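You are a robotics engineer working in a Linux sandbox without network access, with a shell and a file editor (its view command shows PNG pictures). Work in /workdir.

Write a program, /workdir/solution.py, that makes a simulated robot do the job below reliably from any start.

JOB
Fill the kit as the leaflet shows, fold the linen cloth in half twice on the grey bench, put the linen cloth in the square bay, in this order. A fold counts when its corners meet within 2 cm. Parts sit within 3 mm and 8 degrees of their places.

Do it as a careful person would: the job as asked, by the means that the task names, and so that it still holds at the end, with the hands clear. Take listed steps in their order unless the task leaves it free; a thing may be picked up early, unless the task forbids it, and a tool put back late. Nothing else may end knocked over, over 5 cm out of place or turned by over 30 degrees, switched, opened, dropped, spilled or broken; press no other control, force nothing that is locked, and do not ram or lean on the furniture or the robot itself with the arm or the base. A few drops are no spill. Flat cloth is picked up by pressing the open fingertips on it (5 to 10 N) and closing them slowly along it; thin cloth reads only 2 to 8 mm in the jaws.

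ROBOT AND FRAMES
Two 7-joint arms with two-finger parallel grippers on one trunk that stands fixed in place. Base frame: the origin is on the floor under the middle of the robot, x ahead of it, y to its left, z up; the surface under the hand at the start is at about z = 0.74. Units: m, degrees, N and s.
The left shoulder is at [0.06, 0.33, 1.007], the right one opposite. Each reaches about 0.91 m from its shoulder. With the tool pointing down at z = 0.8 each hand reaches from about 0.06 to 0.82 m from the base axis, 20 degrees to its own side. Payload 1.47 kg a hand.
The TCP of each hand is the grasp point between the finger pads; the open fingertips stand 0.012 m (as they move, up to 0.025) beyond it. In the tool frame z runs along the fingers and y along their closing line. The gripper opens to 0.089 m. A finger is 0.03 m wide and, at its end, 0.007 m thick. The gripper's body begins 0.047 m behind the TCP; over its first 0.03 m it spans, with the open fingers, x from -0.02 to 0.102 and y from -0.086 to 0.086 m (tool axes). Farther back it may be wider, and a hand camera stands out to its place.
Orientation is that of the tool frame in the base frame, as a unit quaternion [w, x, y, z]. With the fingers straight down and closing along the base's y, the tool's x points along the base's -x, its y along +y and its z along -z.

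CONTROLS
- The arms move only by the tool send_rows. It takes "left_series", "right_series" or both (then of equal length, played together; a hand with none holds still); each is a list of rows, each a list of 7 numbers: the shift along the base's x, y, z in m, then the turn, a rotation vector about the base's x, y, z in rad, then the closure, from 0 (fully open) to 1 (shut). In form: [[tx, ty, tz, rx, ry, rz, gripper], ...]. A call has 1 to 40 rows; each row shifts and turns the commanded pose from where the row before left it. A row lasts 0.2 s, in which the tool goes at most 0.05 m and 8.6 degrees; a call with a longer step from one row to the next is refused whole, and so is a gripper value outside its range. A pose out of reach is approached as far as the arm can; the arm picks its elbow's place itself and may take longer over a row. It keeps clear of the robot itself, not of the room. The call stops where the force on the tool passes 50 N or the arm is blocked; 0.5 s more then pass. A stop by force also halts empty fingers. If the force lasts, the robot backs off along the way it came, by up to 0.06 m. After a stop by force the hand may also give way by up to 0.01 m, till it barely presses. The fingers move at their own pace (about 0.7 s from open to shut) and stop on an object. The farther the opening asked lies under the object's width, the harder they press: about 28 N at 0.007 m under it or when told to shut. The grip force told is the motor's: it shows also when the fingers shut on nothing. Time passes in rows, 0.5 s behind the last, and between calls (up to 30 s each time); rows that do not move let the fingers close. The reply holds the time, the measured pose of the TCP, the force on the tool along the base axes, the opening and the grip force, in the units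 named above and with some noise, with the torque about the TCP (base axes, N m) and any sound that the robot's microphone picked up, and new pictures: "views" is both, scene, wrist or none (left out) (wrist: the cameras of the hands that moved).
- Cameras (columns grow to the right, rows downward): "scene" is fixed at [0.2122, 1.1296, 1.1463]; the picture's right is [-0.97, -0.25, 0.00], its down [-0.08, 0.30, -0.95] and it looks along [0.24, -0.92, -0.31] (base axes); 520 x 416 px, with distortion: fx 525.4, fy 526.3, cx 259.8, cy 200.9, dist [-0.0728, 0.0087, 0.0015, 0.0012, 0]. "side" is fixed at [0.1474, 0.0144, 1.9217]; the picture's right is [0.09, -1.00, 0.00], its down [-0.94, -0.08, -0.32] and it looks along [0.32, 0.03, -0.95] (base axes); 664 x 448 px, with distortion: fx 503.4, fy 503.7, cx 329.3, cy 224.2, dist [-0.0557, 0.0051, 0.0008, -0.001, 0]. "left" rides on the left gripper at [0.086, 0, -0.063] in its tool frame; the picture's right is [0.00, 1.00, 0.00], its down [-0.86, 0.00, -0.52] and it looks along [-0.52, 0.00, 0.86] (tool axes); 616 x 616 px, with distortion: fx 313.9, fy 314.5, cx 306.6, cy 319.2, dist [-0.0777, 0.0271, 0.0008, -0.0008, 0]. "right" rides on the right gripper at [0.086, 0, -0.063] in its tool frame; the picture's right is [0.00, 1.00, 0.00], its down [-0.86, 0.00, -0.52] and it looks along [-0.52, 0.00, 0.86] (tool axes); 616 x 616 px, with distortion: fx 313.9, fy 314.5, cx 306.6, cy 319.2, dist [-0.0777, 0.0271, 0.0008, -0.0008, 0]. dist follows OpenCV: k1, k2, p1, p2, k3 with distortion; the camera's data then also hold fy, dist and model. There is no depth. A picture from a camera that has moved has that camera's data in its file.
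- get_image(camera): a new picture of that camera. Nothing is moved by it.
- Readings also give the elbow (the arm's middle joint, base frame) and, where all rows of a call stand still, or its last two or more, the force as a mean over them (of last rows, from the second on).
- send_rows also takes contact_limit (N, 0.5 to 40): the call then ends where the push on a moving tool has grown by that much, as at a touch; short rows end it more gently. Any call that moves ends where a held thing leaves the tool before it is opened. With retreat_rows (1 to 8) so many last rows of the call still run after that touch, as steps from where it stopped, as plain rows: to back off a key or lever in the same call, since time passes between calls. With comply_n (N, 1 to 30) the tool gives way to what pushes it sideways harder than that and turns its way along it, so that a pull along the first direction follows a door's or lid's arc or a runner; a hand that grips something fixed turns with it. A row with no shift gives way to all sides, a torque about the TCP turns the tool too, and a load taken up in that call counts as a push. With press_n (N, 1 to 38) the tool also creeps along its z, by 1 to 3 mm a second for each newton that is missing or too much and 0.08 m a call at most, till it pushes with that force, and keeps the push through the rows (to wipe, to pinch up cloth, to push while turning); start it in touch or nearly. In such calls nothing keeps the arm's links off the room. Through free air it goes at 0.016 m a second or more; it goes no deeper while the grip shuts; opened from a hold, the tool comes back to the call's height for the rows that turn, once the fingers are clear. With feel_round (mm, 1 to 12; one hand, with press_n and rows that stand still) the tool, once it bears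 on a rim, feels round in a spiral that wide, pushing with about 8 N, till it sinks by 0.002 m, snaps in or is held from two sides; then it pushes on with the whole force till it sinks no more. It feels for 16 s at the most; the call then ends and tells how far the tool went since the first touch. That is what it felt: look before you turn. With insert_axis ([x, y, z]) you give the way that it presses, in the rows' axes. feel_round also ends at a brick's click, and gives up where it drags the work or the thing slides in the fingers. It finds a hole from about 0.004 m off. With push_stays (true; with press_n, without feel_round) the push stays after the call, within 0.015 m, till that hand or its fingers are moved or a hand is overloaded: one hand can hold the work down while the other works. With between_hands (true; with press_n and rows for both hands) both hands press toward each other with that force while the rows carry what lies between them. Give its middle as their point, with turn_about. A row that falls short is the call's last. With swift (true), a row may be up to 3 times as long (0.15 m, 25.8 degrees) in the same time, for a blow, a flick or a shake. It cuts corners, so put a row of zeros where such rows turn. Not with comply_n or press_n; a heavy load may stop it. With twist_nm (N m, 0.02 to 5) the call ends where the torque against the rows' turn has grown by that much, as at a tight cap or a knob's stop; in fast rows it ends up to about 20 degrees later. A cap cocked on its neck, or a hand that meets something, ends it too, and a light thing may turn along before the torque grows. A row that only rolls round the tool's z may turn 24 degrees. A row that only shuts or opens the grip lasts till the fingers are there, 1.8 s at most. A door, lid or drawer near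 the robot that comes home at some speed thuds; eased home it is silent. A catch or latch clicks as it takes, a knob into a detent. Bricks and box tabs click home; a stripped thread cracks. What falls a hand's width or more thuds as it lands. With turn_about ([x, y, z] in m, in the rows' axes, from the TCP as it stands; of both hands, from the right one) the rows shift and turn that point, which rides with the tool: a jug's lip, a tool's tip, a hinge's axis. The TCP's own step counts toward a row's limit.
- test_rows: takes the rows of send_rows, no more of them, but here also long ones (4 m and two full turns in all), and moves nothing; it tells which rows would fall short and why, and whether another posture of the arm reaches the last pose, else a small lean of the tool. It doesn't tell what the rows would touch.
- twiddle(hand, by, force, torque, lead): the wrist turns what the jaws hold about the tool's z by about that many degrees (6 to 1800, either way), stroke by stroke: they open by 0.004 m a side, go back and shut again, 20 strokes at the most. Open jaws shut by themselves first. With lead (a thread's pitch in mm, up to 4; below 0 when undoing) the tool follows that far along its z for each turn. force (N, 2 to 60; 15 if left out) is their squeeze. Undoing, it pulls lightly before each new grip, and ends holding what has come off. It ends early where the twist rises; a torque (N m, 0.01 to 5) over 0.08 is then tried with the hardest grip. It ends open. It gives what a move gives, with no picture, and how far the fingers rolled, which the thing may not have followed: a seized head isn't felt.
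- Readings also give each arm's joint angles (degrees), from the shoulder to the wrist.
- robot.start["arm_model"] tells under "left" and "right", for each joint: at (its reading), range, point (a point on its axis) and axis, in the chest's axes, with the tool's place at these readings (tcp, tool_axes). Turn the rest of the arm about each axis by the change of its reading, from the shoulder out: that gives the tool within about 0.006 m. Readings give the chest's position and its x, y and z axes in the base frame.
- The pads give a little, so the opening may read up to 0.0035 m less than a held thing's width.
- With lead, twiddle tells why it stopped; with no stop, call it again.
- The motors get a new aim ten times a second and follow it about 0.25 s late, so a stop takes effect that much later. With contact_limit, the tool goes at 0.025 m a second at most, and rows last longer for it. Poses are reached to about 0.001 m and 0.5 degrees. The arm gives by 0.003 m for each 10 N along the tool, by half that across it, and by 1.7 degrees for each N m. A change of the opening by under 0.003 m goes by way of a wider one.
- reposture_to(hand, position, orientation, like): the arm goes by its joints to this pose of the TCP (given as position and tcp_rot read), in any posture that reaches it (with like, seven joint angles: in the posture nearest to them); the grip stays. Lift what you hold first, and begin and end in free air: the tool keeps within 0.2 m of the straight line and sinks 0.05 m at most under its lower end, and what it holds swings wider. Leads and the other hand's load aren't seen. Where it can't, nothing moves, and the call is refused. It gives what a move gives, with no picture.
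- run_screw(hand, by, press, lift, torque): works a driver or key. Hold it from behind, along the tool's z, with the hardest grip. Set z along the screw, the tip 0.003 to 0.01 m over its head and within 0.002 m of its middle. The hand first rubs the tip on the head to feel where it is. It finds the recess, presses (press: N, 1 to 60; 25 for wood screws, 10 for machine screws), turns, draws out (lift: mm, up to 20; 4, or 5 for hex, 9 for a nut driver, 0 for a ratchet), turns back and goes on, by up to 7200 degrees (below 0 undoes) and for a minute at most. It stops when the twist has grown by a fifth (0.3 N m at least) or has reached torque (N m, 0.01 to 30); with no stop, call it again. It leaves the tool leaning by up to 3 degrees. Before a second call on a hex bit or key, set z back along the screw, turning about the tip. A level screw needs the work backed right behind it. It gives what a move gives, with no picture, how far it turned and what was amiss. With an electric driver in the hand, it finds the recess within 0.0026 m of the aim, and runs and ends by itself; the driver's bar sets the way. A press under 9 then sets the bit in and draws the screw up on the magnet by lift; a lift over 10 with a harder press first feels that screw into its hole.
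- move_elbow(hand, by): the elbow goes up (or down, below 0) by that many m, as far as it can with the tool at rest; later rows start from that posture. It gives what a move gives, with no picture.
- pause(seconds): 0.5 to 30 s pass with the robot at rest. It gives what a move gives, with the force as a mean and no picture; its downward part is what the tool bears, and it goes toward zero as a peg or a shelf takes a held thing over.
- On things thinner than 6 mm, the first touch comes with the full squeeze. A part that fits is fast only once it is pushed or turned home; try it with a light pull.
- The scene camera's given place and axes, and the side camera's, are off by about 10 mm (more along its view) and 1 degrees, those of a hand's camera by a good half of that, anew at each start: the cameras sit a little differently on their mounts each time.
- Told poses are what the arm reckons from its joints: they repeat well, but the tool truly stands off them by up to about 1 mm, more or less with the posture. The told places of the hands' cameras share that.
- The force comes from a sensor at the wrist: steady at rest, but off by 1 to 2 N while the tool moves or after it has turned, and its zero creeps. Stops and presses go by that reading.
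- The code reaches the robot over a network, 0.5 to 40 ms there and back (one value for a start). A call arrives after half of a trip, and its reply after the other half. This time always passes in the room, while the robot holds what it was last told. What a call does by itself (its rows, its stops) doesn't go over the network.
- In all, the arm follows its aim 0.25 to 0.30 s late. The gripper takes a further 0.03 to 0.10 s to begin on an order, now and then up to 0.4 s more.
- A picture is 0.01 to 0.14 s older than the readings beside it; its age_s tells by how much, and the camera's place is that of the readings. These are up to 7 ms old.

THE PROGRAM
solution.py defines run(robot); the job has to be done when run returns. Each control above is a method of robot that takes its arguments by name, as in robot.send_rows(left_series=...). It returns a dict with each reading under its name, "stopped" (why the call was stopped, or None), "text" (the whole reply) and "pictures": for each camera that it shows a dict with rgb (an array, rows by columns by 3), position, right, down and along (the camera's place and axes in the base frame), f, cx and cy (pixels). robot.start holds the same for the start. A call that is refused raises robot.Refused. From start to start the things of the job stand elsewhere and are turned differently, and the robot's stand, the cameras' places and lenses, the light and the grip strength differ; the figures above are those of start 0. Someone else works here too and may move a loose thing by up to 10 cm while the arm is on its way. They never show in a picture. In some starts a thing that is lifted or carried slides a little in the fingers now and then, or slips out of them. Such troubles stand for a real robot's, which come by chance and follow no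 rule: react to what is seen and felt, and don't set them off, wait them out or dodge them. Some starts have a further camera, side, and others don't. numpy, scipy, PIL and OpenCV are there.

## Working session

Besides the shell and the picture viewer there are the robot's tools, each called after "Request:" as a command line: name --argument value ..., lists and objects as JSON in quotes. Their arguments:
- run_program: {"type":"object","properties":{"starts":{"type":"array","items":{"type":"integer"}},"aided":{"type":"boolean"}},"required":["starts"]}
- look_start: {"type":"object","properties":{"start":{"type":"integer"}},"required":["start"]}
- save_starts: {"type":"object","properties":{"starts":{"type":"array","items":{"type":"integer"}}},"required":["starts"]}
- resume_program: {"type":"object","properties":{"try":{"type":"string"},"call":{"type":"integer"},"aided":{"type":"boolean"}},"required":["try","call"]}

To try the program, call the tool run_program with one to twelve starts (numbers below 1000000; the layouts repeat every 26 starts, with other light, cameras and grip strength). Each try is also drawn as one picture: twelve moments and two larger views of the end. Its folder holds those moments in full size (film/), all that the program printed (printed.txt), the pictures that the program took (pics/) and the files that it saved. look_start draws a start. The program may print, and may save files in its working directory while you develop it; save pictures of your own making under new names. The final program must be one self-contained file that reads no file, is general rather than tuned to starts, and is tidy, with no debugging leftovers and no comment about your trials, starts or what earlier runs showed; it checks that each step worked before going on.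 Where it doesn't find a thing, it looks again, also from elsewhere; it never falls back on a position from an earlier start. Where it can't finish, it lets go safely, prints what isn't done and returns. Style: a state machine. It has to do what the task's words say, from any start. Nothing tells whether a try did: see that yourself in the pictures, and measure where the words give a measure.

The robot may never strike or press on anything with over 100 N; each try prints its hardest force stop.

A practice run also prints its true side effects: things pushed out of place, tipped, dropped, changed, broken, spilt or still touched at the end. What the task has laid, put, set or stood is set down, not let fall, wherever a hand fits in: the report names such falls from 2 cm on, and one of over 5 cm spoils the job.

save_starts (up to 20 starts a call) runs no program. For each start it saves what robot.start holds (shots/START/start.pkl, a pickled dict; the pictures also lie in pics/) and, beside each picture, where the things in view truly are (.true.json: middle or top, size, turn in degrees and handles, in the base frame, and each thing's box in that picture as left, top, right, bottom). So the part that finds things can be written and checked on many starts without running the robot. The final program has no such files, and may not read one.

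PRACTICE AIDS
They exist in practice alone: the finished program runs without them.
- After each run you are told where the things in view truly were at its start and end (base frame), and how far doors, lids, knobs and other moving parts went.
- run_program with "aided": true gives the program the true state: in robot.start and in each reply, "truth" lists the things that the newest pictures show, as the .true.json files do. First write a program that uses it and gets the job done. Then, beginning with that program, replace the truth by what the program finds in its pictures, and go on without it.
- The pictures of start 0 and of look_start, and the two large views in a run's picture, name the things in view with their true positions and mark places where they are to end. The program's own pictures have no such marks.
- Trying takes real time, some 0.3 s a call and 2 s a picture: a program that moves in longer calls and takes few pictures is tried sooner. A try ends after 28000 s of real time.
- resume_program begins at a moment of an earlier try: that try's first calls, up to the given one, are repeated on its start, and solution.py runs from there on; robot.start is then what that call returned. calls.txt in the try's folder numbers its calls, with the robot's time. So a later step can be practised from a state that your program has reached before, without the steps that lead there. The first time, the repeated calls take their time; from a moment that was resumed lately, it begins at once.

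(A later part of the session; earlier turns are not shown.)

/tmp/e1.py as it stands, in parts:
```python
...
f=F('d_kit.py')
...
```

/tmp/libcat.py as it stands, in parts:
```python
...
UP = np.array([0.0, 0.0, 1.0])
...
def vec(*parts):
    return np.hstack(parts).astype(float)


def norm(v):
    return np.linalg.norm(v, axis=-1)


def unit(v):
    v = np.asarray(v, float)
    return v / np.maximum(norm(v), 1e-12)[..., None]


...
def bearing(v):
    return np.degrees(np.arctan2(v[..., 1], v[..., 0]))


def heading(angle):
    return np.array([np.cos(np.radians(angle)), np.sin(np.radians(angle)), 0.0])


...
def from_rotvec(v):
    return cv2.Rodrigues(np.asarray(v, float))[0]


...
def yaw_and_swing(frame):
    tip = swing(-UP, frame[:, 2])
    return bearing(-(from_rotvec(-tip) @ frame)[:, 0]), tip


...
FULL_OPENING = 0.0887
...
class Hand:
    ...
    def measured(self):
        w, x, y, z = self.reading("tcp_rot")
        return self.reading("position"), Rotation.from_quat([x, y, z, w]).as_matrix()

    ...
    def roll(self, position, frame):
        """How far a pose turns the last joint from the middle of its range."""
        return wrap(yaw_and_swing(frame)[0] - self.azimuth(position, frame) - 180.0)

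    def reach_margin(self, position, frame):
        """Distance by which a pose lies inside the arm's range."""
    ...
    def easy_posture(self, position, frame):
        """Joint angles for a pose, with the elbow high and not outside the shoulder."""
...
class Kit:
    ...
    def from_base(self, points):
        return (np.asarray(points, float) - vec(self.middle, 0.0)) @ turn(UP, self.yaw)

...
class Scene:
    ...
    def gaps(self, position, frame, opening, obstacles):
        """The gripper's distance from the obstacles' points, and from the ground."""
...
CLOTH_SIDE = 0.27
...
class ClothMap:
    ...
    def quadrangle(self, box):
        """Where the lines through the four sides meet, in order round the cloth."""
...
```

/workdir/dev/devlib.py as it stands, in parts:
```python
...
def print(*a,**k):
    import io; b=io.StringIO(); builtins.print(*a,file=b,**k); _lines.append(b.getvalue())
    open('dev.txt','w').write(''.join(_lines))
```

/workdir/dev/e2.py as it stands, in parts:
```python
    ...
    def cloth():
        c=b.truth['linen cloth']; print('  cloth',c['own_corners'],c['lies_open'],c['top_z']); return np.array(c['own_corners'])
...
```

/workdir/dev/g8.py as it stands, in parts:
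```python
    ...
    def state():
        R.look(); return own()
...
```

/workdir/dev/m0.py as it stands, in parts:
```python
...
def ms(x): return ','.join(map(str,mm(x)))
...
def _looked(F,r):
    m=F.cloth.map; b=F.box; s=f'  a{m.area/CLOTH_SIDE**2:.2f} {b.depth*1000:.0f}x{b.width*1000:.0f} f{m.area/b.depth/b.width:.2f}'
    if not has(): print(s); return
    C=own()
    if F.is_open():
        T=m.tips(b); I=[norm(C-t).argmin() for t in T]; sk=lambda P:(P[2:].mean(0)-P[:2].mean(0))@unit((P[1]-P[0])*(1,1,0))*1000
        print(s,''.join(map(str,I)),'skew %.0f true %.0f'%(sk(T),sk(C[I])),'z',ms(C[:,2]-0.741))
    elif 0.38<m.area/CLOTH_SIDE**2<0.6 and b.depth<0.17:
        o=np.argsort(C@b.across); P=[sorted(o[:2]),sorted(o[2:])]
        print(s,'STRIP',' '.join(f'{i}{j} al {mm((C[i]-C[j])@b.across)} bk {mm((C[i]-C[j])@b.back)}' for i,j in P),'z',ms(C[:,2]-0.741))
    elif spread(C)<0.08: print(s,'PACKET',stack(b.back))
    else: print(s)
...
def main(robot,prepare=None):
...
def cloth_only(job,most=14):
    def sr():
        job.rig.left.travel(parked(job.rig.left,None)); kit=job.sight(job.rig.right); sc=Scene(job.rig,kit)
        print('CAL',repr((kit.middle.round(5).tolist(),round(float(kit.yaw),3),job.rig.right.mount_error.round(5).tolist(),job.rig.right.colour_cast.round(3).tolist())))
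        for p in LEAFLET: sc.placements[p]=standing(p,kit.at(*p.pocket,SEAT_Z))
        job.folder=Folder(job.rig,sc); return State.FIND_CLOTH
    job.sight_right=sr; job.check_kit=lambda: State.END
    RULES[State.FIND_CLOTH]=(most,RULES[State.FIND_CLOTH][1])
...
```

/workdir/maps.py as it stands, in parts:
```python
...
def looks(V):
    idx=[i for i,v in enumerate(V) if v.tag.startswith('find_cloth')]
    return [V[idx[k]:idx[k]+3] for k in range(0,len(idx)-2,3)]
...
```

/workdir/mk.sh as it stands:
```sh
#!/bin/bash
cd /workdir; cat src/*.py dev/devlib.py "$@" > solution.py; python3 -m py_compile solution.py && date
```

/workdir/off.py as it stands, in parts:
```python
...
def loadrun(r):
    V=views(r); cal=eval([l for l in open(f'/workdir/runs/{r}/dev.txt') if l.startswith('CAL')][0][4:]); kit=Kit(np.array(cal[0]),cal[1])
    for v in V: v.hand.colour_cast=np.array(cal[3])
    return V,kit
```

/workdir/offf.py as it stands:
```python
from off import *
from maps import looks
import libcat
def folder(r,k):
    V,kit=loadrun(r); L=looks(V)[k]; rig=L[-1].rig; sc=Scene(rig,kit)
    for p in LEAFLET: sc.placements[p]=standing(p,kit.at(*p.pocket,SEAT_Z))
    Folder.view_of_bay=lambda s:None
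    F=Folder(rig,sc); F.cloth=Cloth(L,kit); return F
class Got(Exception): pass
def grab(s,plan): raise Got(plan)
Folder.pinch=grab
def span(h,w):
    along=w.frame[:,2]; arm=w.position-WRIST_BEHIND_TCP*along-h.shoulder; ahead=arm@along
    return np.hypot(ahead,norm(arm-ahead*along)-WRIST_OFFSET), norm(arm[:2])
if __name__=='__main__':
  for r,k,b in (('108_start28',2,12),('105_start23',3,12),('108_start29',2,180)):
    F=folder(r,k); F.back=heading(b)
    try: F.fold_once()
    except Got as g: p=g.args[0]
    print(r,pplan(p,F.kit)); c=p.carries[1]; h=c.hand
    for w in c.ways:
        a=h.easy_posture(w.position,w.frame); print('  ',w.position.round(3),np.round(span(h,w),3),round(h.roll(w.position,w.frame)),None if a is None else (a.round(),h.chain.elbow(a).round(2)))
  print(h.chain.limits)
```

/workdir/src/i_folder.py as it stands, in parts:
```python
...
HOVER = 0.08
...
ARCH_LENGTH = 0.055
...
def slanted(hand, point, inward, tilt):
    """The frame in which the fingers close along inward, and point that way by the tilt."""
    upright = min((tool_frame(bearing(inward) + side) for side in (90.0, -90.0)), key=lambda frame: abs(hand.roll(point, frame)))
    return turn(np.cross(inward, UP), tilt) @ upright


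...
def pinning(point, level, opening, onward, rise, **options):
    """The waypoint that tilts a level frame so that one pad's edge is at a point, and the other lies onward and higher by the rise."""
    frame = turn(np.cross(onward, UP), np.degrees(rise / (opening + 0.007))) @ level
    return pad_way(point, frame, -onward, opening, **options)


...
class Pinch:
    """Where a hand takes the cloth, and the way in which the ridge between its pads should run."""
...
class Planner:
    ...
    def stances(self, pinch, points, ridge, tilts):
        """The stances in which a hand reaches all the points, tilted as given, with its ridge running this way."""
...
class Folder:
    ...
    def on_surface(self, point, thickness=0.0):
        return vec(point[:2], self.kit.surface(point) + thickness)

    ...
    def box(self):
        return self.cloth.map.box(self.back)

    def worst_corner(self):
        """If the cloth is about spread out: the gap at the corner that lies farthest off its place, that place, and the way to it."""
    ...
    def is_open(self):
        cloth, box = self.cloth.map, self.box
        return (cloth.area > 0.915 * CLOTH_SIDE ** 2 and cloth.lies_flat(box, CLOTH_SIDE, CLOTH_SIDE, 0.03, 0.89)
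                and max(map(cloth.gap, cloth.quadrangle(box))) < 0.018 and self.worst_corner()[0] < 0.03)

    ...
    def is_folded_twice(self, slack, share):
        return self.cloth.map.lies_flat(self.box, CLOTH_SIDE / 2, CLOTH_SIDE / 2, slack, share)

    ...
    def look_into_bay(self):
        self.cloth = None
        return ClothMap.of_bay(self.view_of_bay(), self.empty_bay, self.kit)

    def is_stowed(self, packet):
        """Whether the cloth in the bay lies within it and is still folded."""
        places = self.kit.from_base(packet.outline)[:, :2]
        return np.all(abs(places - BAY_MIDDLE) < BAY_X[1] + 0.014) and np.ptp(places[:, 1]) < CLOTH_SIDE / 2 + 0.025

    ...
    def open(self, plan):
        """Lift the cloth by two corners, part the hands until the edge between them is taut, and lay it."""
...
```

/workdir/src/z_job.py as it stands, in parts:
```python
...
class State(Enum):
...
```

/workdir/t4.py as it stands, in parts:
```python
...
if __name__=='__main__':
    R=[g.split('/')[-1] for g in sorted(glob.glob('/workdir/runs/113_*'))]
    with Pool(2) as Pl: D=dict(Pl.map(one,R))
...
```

```bash
cd /workdir && cat > mock.py <<'E'
from offf import *
class Mock:
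    class Refused(Exception): pass
    def __init__(s,rig): s.rig=rig; s.rows=0; s.calls=0
    def pose(s,side,p,R):
        x,y,z,w=Rotation.from_matrix(R).as_quat(); return {f'{side}_position':p.tolist(),f'{side}_tcp_rot':[w,x,y,z]}
    def send_rows(s,views=None,left_series=None,right_series=None,**o):
        out=dict(stopped=None,text=''); s.calls+=1
        for side,ser in (('left',left_series),('right',right_series)):
            if not ser: continue
            h=getattr(s.rig,side); p,R=h.measured()
            for r in ser:
                assert norm(r[:3])<=0.05 and np.degrees(norm(r[3:6]))<=8.6 and 0<=r[6]<=1,r
                p=p+r[:3]; R=from_rotvec(r[3:6])@R
            s.rows+=len(ser); out.update(s.pose(side,p,R)); out[f'{side}_opening']=max(FULL_OPENING*(1-r[6]),0.0045)
            ang=h.easy_posture(p,R)
            if ang is not None: out[f'{side}_joint angles']=ang.tolist()
            if VERB: print('   ',side,len(ser),p.round(4),np.round(yaw_and_swing(R)[0]),np.degrees(yaw_and_swing(R)[1]).round(1),round(FULL_OPENING*(1-r[6]),4),o)
        return out
    def reposture_to(s,hand,position,orientation,like):
        w,x,y,z=orientation
        return dict(stopped=None,text='',**s.pose(hand,vec(position),Rotation.from_quat([x,y,z,w]).as_matrix()),**{f'{hand}_joint angles':like})
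    def pause(s,seconds): return dict(stopped=None,text='')
VERB=False
def mocked(r,k):
    F=folder(r,k); F.rig.robot=Mock(F.rig); F.check_unmoved=lambda *a:None; return F
if __name__=='__main__':
    import traceback
    for r in sorted(glob.glob('runs/113_*')):
        r=r[5:]
        try: V,kit=loadrun(r)
        except Exception as e: print(r,'no',e); continue
        for k in range(len(looks(V))):
            try: F=mocked(r,k)
            except Trouble as t: print(r,k,t); continue
            g=F.worst_corner()[0]; s=f'{r} {k} a{F.cloth.map.area/CLOTH_SIDE**2:.2f} gap {g*1000:.0f} open {F.is_open()}'
            for name,ok in (('flatten',0.017<g<0.06),('smooth',F.is_folded_twice(0.016,0.9)),('stow',F.is_folded_twice(0.011,0.935))):
                if ok:
                    try: getattr(F,name)(); s+=f' {name} ok({F.rig.robot.rows})'
                    except Trouble as t: s+=f' {name} T {t}'
            print(s)
E
cat maps.py | head -30; time ./py mock.py
```

```text
from off import *
# maps.py cols size run:look,look ...
def looks(V):
    idx=[i for i,v in enumerate(V) if v.tag.startswith('find_cloth')]
    return [V[idx[k]:idx[k]+3] for k in range(0,len(idx)-2,3)]
if __name__=='__main__':
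    ims=[]
    for a in sys.argv[3:]:
        r,ks=a.split(':'); V,kit=loadrun(r.replace('_','_start')); L=looks(V)
        for k in (map(int,ks.split(',')) if ks else range(len(L))):
            try: cl=Cloth(L[k],kit); ims.append(drawmap(cl,L[k][1],0.2,0.4/int(sys.argv[2]),f'{r}:{k}',0.3))
            except Exception as e: print(a,k,e)
    save('a',ims,int(sys.argv[1]))
113_start54 0 a0.26 gap inf open False
113_start54 1 a0.92 gap 35 open False flatten T the hands cannot get at the cloth
113_start54 2 a0.91 gap 36 open False flatten ok(58)
113_start54 3 a0.95 gap 28 open False flatten ok(58)
113_start54 4 a0.90 gap 27 open False flatten ok(58)
113_start54 5 a0.86 gap 26 open False flatten ok(58)
113_start54 6 a0.83 gap 41 open False flatten ok(58)
113_start54 7 a0.77 gap inf open False
113_start54 8 a0.66 gap inf open False
113_start54 9 a0.43 gap inf open False
113_start54 10 a0.43 gap inf open False
113_start54 11 a0.44 gap inf open False
113_start54 12 a0.46 gap inf open False
113_start54 13 a0.28 gap inf open False
113_start54 14 a0.40 gap inf open False
113_start57 0 a0.26 gap inf open False
113_start57 1 a0.81 gap 100 open False
113_start57 2 a1.00 gap 9 open True
113_start57 3 a0.44 gap inf open False
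113_start57 4 a0.27 gap inf open False smooth ok(58) stow ok(238)
113_start57 5 a0.27 gap inf open False smooth ok(58) stow ok(238)
113_start58 0 a0.28 gap inf open False
113_start58 1 a0.27 gap inf open False
113_start58 2 a0.47 gap inf open False
113_start58 3 a0.45 gap inf open False
113_start58 4 a0.46 gap inf open False
113_start58 5 a0.47 gap inf open False
113_start58 6 a0.47 gap inf open False
113_start58 7 a0.47 gap inf open False
113_start58 8 a0.47 gap inf open False
113_start58 9 a0.48 gap inf open False
113_start58 10 a0.47 gap inf open False
113_start58 11 a0.41 gap inf open False
113_start58 12 a0.85 gap 61 open False
113_start58 13 a0.90 gap 56 open False flatten ok(58)
113_start58 14 a0.89 gap 32 open False flatten ok(58)
113_start58 15 a0.80 gap 45 open False flatten ok(58)
113_start58 16 a0.90 gap 22 open False flatten ok(58)
113_start61 0 a0.22 gap inf open False
113_start61 1 a0.23 gap inf open False
113_start61 2 a0.24 gap inf open False
113_start61 3 a0.99 gap 21 open False flatten ok(58)
113_start61 4 a1.00 gap 13 open True
113_start61 5 a1.02 gap 12 open True
113_start61 6 a0.44 gap inf open False
113_start61 7 a0.26 gap inf open False smooth ok(58) stow ok(248)
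113_start61 8 a0.26 gap inf open False smooth ok(58) stow ok(248)
113_start64 0 a0.26 gap inf open False
113_start64 1 a0.99 gap 11 open True
113_start64 2 a0.95 gap 16 open True
113_start64 3 a0.43 gap inf open False
113_start64 4 a0.26 gap inf open False smooth ok(58) stow ok(238)
113_start64 5 a0.26 gap inf open False smooth ok(58) stow ok(238)
113_start65 0 a0.25 gap inf open False
113_start65 1 a0.27 gap inf open False
113_start65 2 a1.00 gap 13 open True
113_start65 3 a0.98 gap 15 open True
113_start65 4 a0.44 gap inf open False
113_start65 5 a0.26 gap inf open False smooth ok(58) stow ok(238)
113_start65 6 a0.29 gap inf open False
113_start65 7 a0.36 gap inf open False
113_start65 8 a0.42 gap inf open False
113_start65 9 a0.58 gap inf open False
113_start65 10 a0.60 gap inf open False
113_start65 11 a0.99 gap 17 open True
113_start65 12 a0.45 gap inf open False
113_start65 13 a0.27 gap inf open False smooth ok(58) stow ok(239)
113_start65 14 a0.27 gap inf open False smooth ok(58) stow ok(239)
113_start66 0 a0.27 gap inf open False
113_start66 1 a0.27 gap inf open False
113_start66 2 a0.99 gap 16 open True
113_start66 3 a0.97 gap 14 open True
113_start66 4 a0.43 gap inf open False
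113_start66 5 a0.26 gap inf open False smooth ok(58) stow ok(238)
113_start66 6 a0.26 gap inf open False smooth ok(58) stow ok(238)
113_start69 no list index out of range
113_start72 0 a0.24 gap inf open False
113_start72 1 a0.25 gap inf open False
113_start72 2 a0.79 gap 64 open False
113_start72 3 a1.00 gap 13 open True
113_start72 4 a0.44 gap inf open False
113_start72 5 a0.26 gap inf open False smooth ok(58) stow ok(238)
113_start72 6 a0.26 gap inf open False smooth ok(58) stow ok(238)
113_start74 no list index out of range
113_start75 0 a0.25 gap inf open False
113_start75 1 a0.87 gap 40 open False flatten ok(58)
113_start75 2 a0.90 gap 41 open False flatten ok(58)
113_start75 3 a0.98 gap 18 open True flatten ok(58)
113_start75 4 a0.97 gap 20 open True flatten ok(58)
113_start75 5 a0.42 gap inf open False
113_start75 6 a0.27 gap inf open False smooth ok(58) stow T the hand cannot get at the crease
113_start75 7 a0.27 gap inf open False smooth ok(58) stow T the hand cannot get at the crease
113_start76 0 a0.22 gap inf open False
113_start76 1 a1.01 gap 14 open True
113_start76 2 a0.97 gap 17 open True flatten ok(58)
113_start76 3 a0.44 gap inf open False
113_start76 4 a0.26 gap inf open False smooth ok(58) stow ok(247)
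113_start76 5 a0.28 gap inf open False
113_start76 6 a0.76 gap inf open False
113_start76 7 a0.78 gap inf open False
113_start76 8 a1.01 gap 11 open True
113_start76 9 a1.01 gap 11 open True
113_start76 10 a0.47 gap inf open False
113_start76 11 a0.51 gap inf open False
113_start76 12 a1.01 gap 10 open True
113_start76 13 a0.99 gap 13 open True
113_start76 14 a0.44 gap inf open False
real	4m0.697s
user	3m46.192s
sys	0m4.141s
```

```bash
cd /workdir && cat > t.py <<'E'
from mock import *
F=mocked('113_start75',6); hand=F.rig.right
print(F.kit.middle, F.back, F.box)
for back in (F.back,heading(-90)):
    F.back=back; box=F.box
    point = F.cloth.map.quadrangle(box)[2:].mean(0) + ARCH_LENGTH * box.back + 0.004 * UP
    level, onward = slanted(hand, point, box.back, 0.0), -box.back
    w = pinning(point, level, ARCH_LENGTH + 0.008, onward, -0.0012, step=0.005)
    print(F.kit.from_base(point),hand.reach_margin(w.position,w.frame),hand.roll(w.position,w.frame),F.planner.scene.gaps(w.position,w.frame,0.063,F.planner.obstacles))
F=mocked('113_start54',1); print(F.kit.middle); g,p,o=F.worst_corner(); print(g,F.kit.from_base(p),o)
behind=max(0.065, 2.0 * g + 0.022); start=p + 0.008 * unit(F.box.middle - p) - behind * o; L=min(behind,0.084); mid=F.on_surface(start+L/2*o)
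pn=Pinch(hand:=F.rig.right,mid,bearing(o)+90,L,slack=15.0)
for s in F.planner.stances(pn,(pn.point,pn.point+HOVER*UP,pn.point),pn.ridge,[np.eye(3)]*3):
    print(s.attitude,s.cost,F.planner.scene.gaps(s.ways[0].position,s.ways[0].frame,L,F.planner.obstacles))
E
time ./py t.py; grep -n "def gaps" -A22 src/*.py;  grep -n "def obstacles" -A25 src/*.py
```

```text
[0.3623 0.0773] [1. 0. 0.] Box(middle=array([ 0.3729, -0.2751,  0.74  ]), back=array([0.9956, 0.0941, 0.    ]), depth=0.14379547536373138, width=0.1404518336057663)
[-0.003  -0.3544  0.744 ] -0.022780373203992038 84.77322869090892 (np.float64(0.03), np.float64(0.0027914877658941073))
[ 0.0113 -0.3384  0.744 ] 0.0365937074601593 -13.251609828602454 (np.float64(0.03), np.float64(0.0027914877658941073))
[0.3625 0.0769]
0.035133355344808784 [-0.1411 -0.5364  0.74  ] [-0.9882 -0.1535  0.    ]
[  0 -15  30] 0.7238116056961555 (np.float64(0.0), np.float64(0.009616194412614187))
[  0 -15  42] 1.243125 (np.float64(0.0), np.float64(0.008131712121071777))
[ 0  0 30] 0.5625 (np.float64(0.0), np.float64(0.009616194412614187))
[ 0  0 42] 1.1025 (np.float64(0.0), np.float64(0.008131712121071777))
[ 0 15 30] 0.703125 (np.float64(0.0), np.float64(0.009616194412614187))
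[ 0 15 42] 1.243125 (np.float64(0.0), np.float64(0.008131712121071777))
src/f_plan.py:64:    def gaps(self, position, frame, opening, obstacles):
src/f_plan.py-65-        """The gripper's distance from the obstacles' points, and from the ground."""
src/f_plan.py-66-        boxes = gripper_boxes(opening)
src/f_plan.py-67-        local = (obstacles - position) @ frame
src/f_plan.py-68-        local = local[np.all(abs(local - (0.02, 0.0, -0.1)) < (0.12, 0.13, 0.17), 1)][:, None]
src/f_plan.py-69-        outside = norm(np.maximum(np.maximum(boxes[:, 0] - local, local - boxes[:, 1]), 0.0))
src/f_plan.py-70-        points = gripper_points(position, frame, opening)
src/f_plan.py-71-        return outside.min(initial=0.03), np.min(points[:, 2] - self.kit.surface(points, 0.002))
src/f_plan.py-72-
src/f_plan.py-73-    def best_approach(self, hand, grip, placement, openings, shunned=()):
src/f_plan.py-74-        """Cost, tool pose and opening of the best way to stand with a grip at a placement."""
src/f_plan.py-75-        level = unit(np.cross(UP, placement.axis)) if placement.tilt > 5.0 else heading(0.0)
src/f_plan.py-76-        obstacles, best = self.obstacles(without=placement.part), (np.inf, None, None, None)
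src/f_plan.py-77-        for spin in range(0, 360, 180 if placement.tilt > 70.0 else 15):
src/f_plan.py-78-            position, frame = grip.tool_pose(placement, turn(placement.axis, spin) @ level)
src/f_plan.py-79-            reach = min(hand.reach_margin(position + lift * UP, frame) for lift in (0.0, APPROACH))
src/f_plan.py-80-            roll, lean = abs(hand.roll(position, frame)), angle_between(frame[:, 2], -UP)
src/f_plan.py-81-            if reach < 0.003 or roll > 150.0 or lean > 62.0:
src/f_plan.py-82-                continue
src/f_plan.py-83-            effort = (roll / 150.0) ** 4 + 0.3 * roll / 150.0 + 2.0 * ramp(reach, 0.04, 0.0) + lean / 60.0
src/f_plan.py-84-            effort += sum(3.0 for other in shunned if norm(to_rotvec(frame @ other.T)) < 0.6)
src/f_plan.py-85-            for narrower, opening in enumerate(openings):
src/f_plan.py-86-                if effort < best[0]:
src/f_plan.py:61:    def obstacles(self, without=None):
src/f_plan.py-62-        return np.vstack([self.fixtures, *(p.skin() for p in self.placements.values() if p.part != without)])
src/f_plan.py-63-
src/f_plan.py-64-    def gaps(self, position, frame, opening, obstacles):
src/f_plan.py-65-        """The gripper's distance from the obstacles' points, and from the ground."""
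src/f_plan.py-66-        boxes = gripper_boxes(opening)
src/f_plan.py-67-        local = (obstacles - position) @ frame
src/f_plan.py-68-        local = local[np.all(abs(local - (0.02, 0.0, -0.1)) < (0.12, 0.13, 0.17), 1)][:, None]
src/f_plan.py-69-        outside = norm(np.maximum(np.maximum(boxes[:, 0] - local, local - boxes[:, 1]), 0.0))
src/f_plan.py-70-        points = gripper_points(position, frame, opening)
src/f_plan.py-71-        return outside.min(initial=0.03), np.min(points[:, 2] - self.kit.surface(points, 0.002))
src/f_plan.py-72-
src/f_plan.py-73-    def best_approach(self, hand, grip, placement, openings, shunned=()):
src/f_plan.py-74-        """Cost, tool pose and opening of the best way to stand with a grip at a placement."""
src/f_plan.py-75-        level = unit(np.cross(UP, placement.axis)) if placement.tilt > 5.0 else heading(0.0)
src/f_plan.py-76-        obstacles, best = self.obstacles(without=placement.part), (np.inf, None, None, None)
src/f_plan.py-77-        for spin in range(0, 360, 180 if placement.tilt > 70.0 else 15):
src/f_plan.py-78-            position, frame = grip.tool_pose(placement, turn(placement.axis, spin) @ level)
src/f_plan.py-79-            reach = min(hand.reach_margin(position + lift * UP, frame) for lift in (0.0, APPROACH))
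src/f_plan.py-80-            roll, lean = abs(hand.roll(position, frame)), angle_between(frame[:, 2], -UP)
src/f_plan.py-81-            if reach < 0.003 or roll > 150.0 or lean > 62.0:
src/f_plan.py-82-                continue
src/f_plan.py-83-            effort = (roll / 150.0) ** 4 + 0.3 * roll / 150.0 + 2.0 * ramp(reach, 0.04, 0.0) + lean / 60.0
src/f_plan.py-84-            effort += sum(3.0 for other in shunned if norm(to_rotvec(frame @ other.T)) < 0.6)
src/f_plan.py-85-            for narrower, opening in enumerate(openings):
src/f_plan.py-86-                if effort < best[0]:
real	0m6.126s
user	0m4.732s
sys	0m0.587s
```

```bash
cd /workdir && cat > dev/m1.py <<'E'
def prep(job):
    cloth_only(job,30)
    def cb():
        if job.folds==2: job.folder.is_stowed(job.folder.look_into_bay())
        return State.END
    job.check_bay=cb; job.give_up=lambda: State.END
    for n in ('open_cloth','drape_cloth','flatten_cloth','square_cloth'):
        def w(f): return lambda: State.END if job.visits[State.FOLD_ONCE,None] or job.rig.state['t']>520 else f()
        setattr(job,n,w(getattr(job,n)))
    f0=job.fold_once
    job.fold_once=lambda: State.END if job.rig.state['t']>500 else f0()
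def run(robot): main(robot,prep)
E
PYTHONPATH=/tmp python3 - <<'E'
s=open('/workdir/dev/m0.py').read()
s=s.replace("""f{m.area/b.depth/b.width:.2f}'
""","""f{m.area/b.depth/b.width:.2f}'
    g=F.worst_corner()
    if g[0]<1: s+=f' gap {g[0]*1000:.0f} at {ms(F.kit.from_base(g[1])[:2])}'
""")
open('/workdir/dev/m0.py','w').write(s)
E
./mk.sh dev/m0.py dev/m1.py
```

```text
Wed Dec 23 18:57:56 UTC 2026
```

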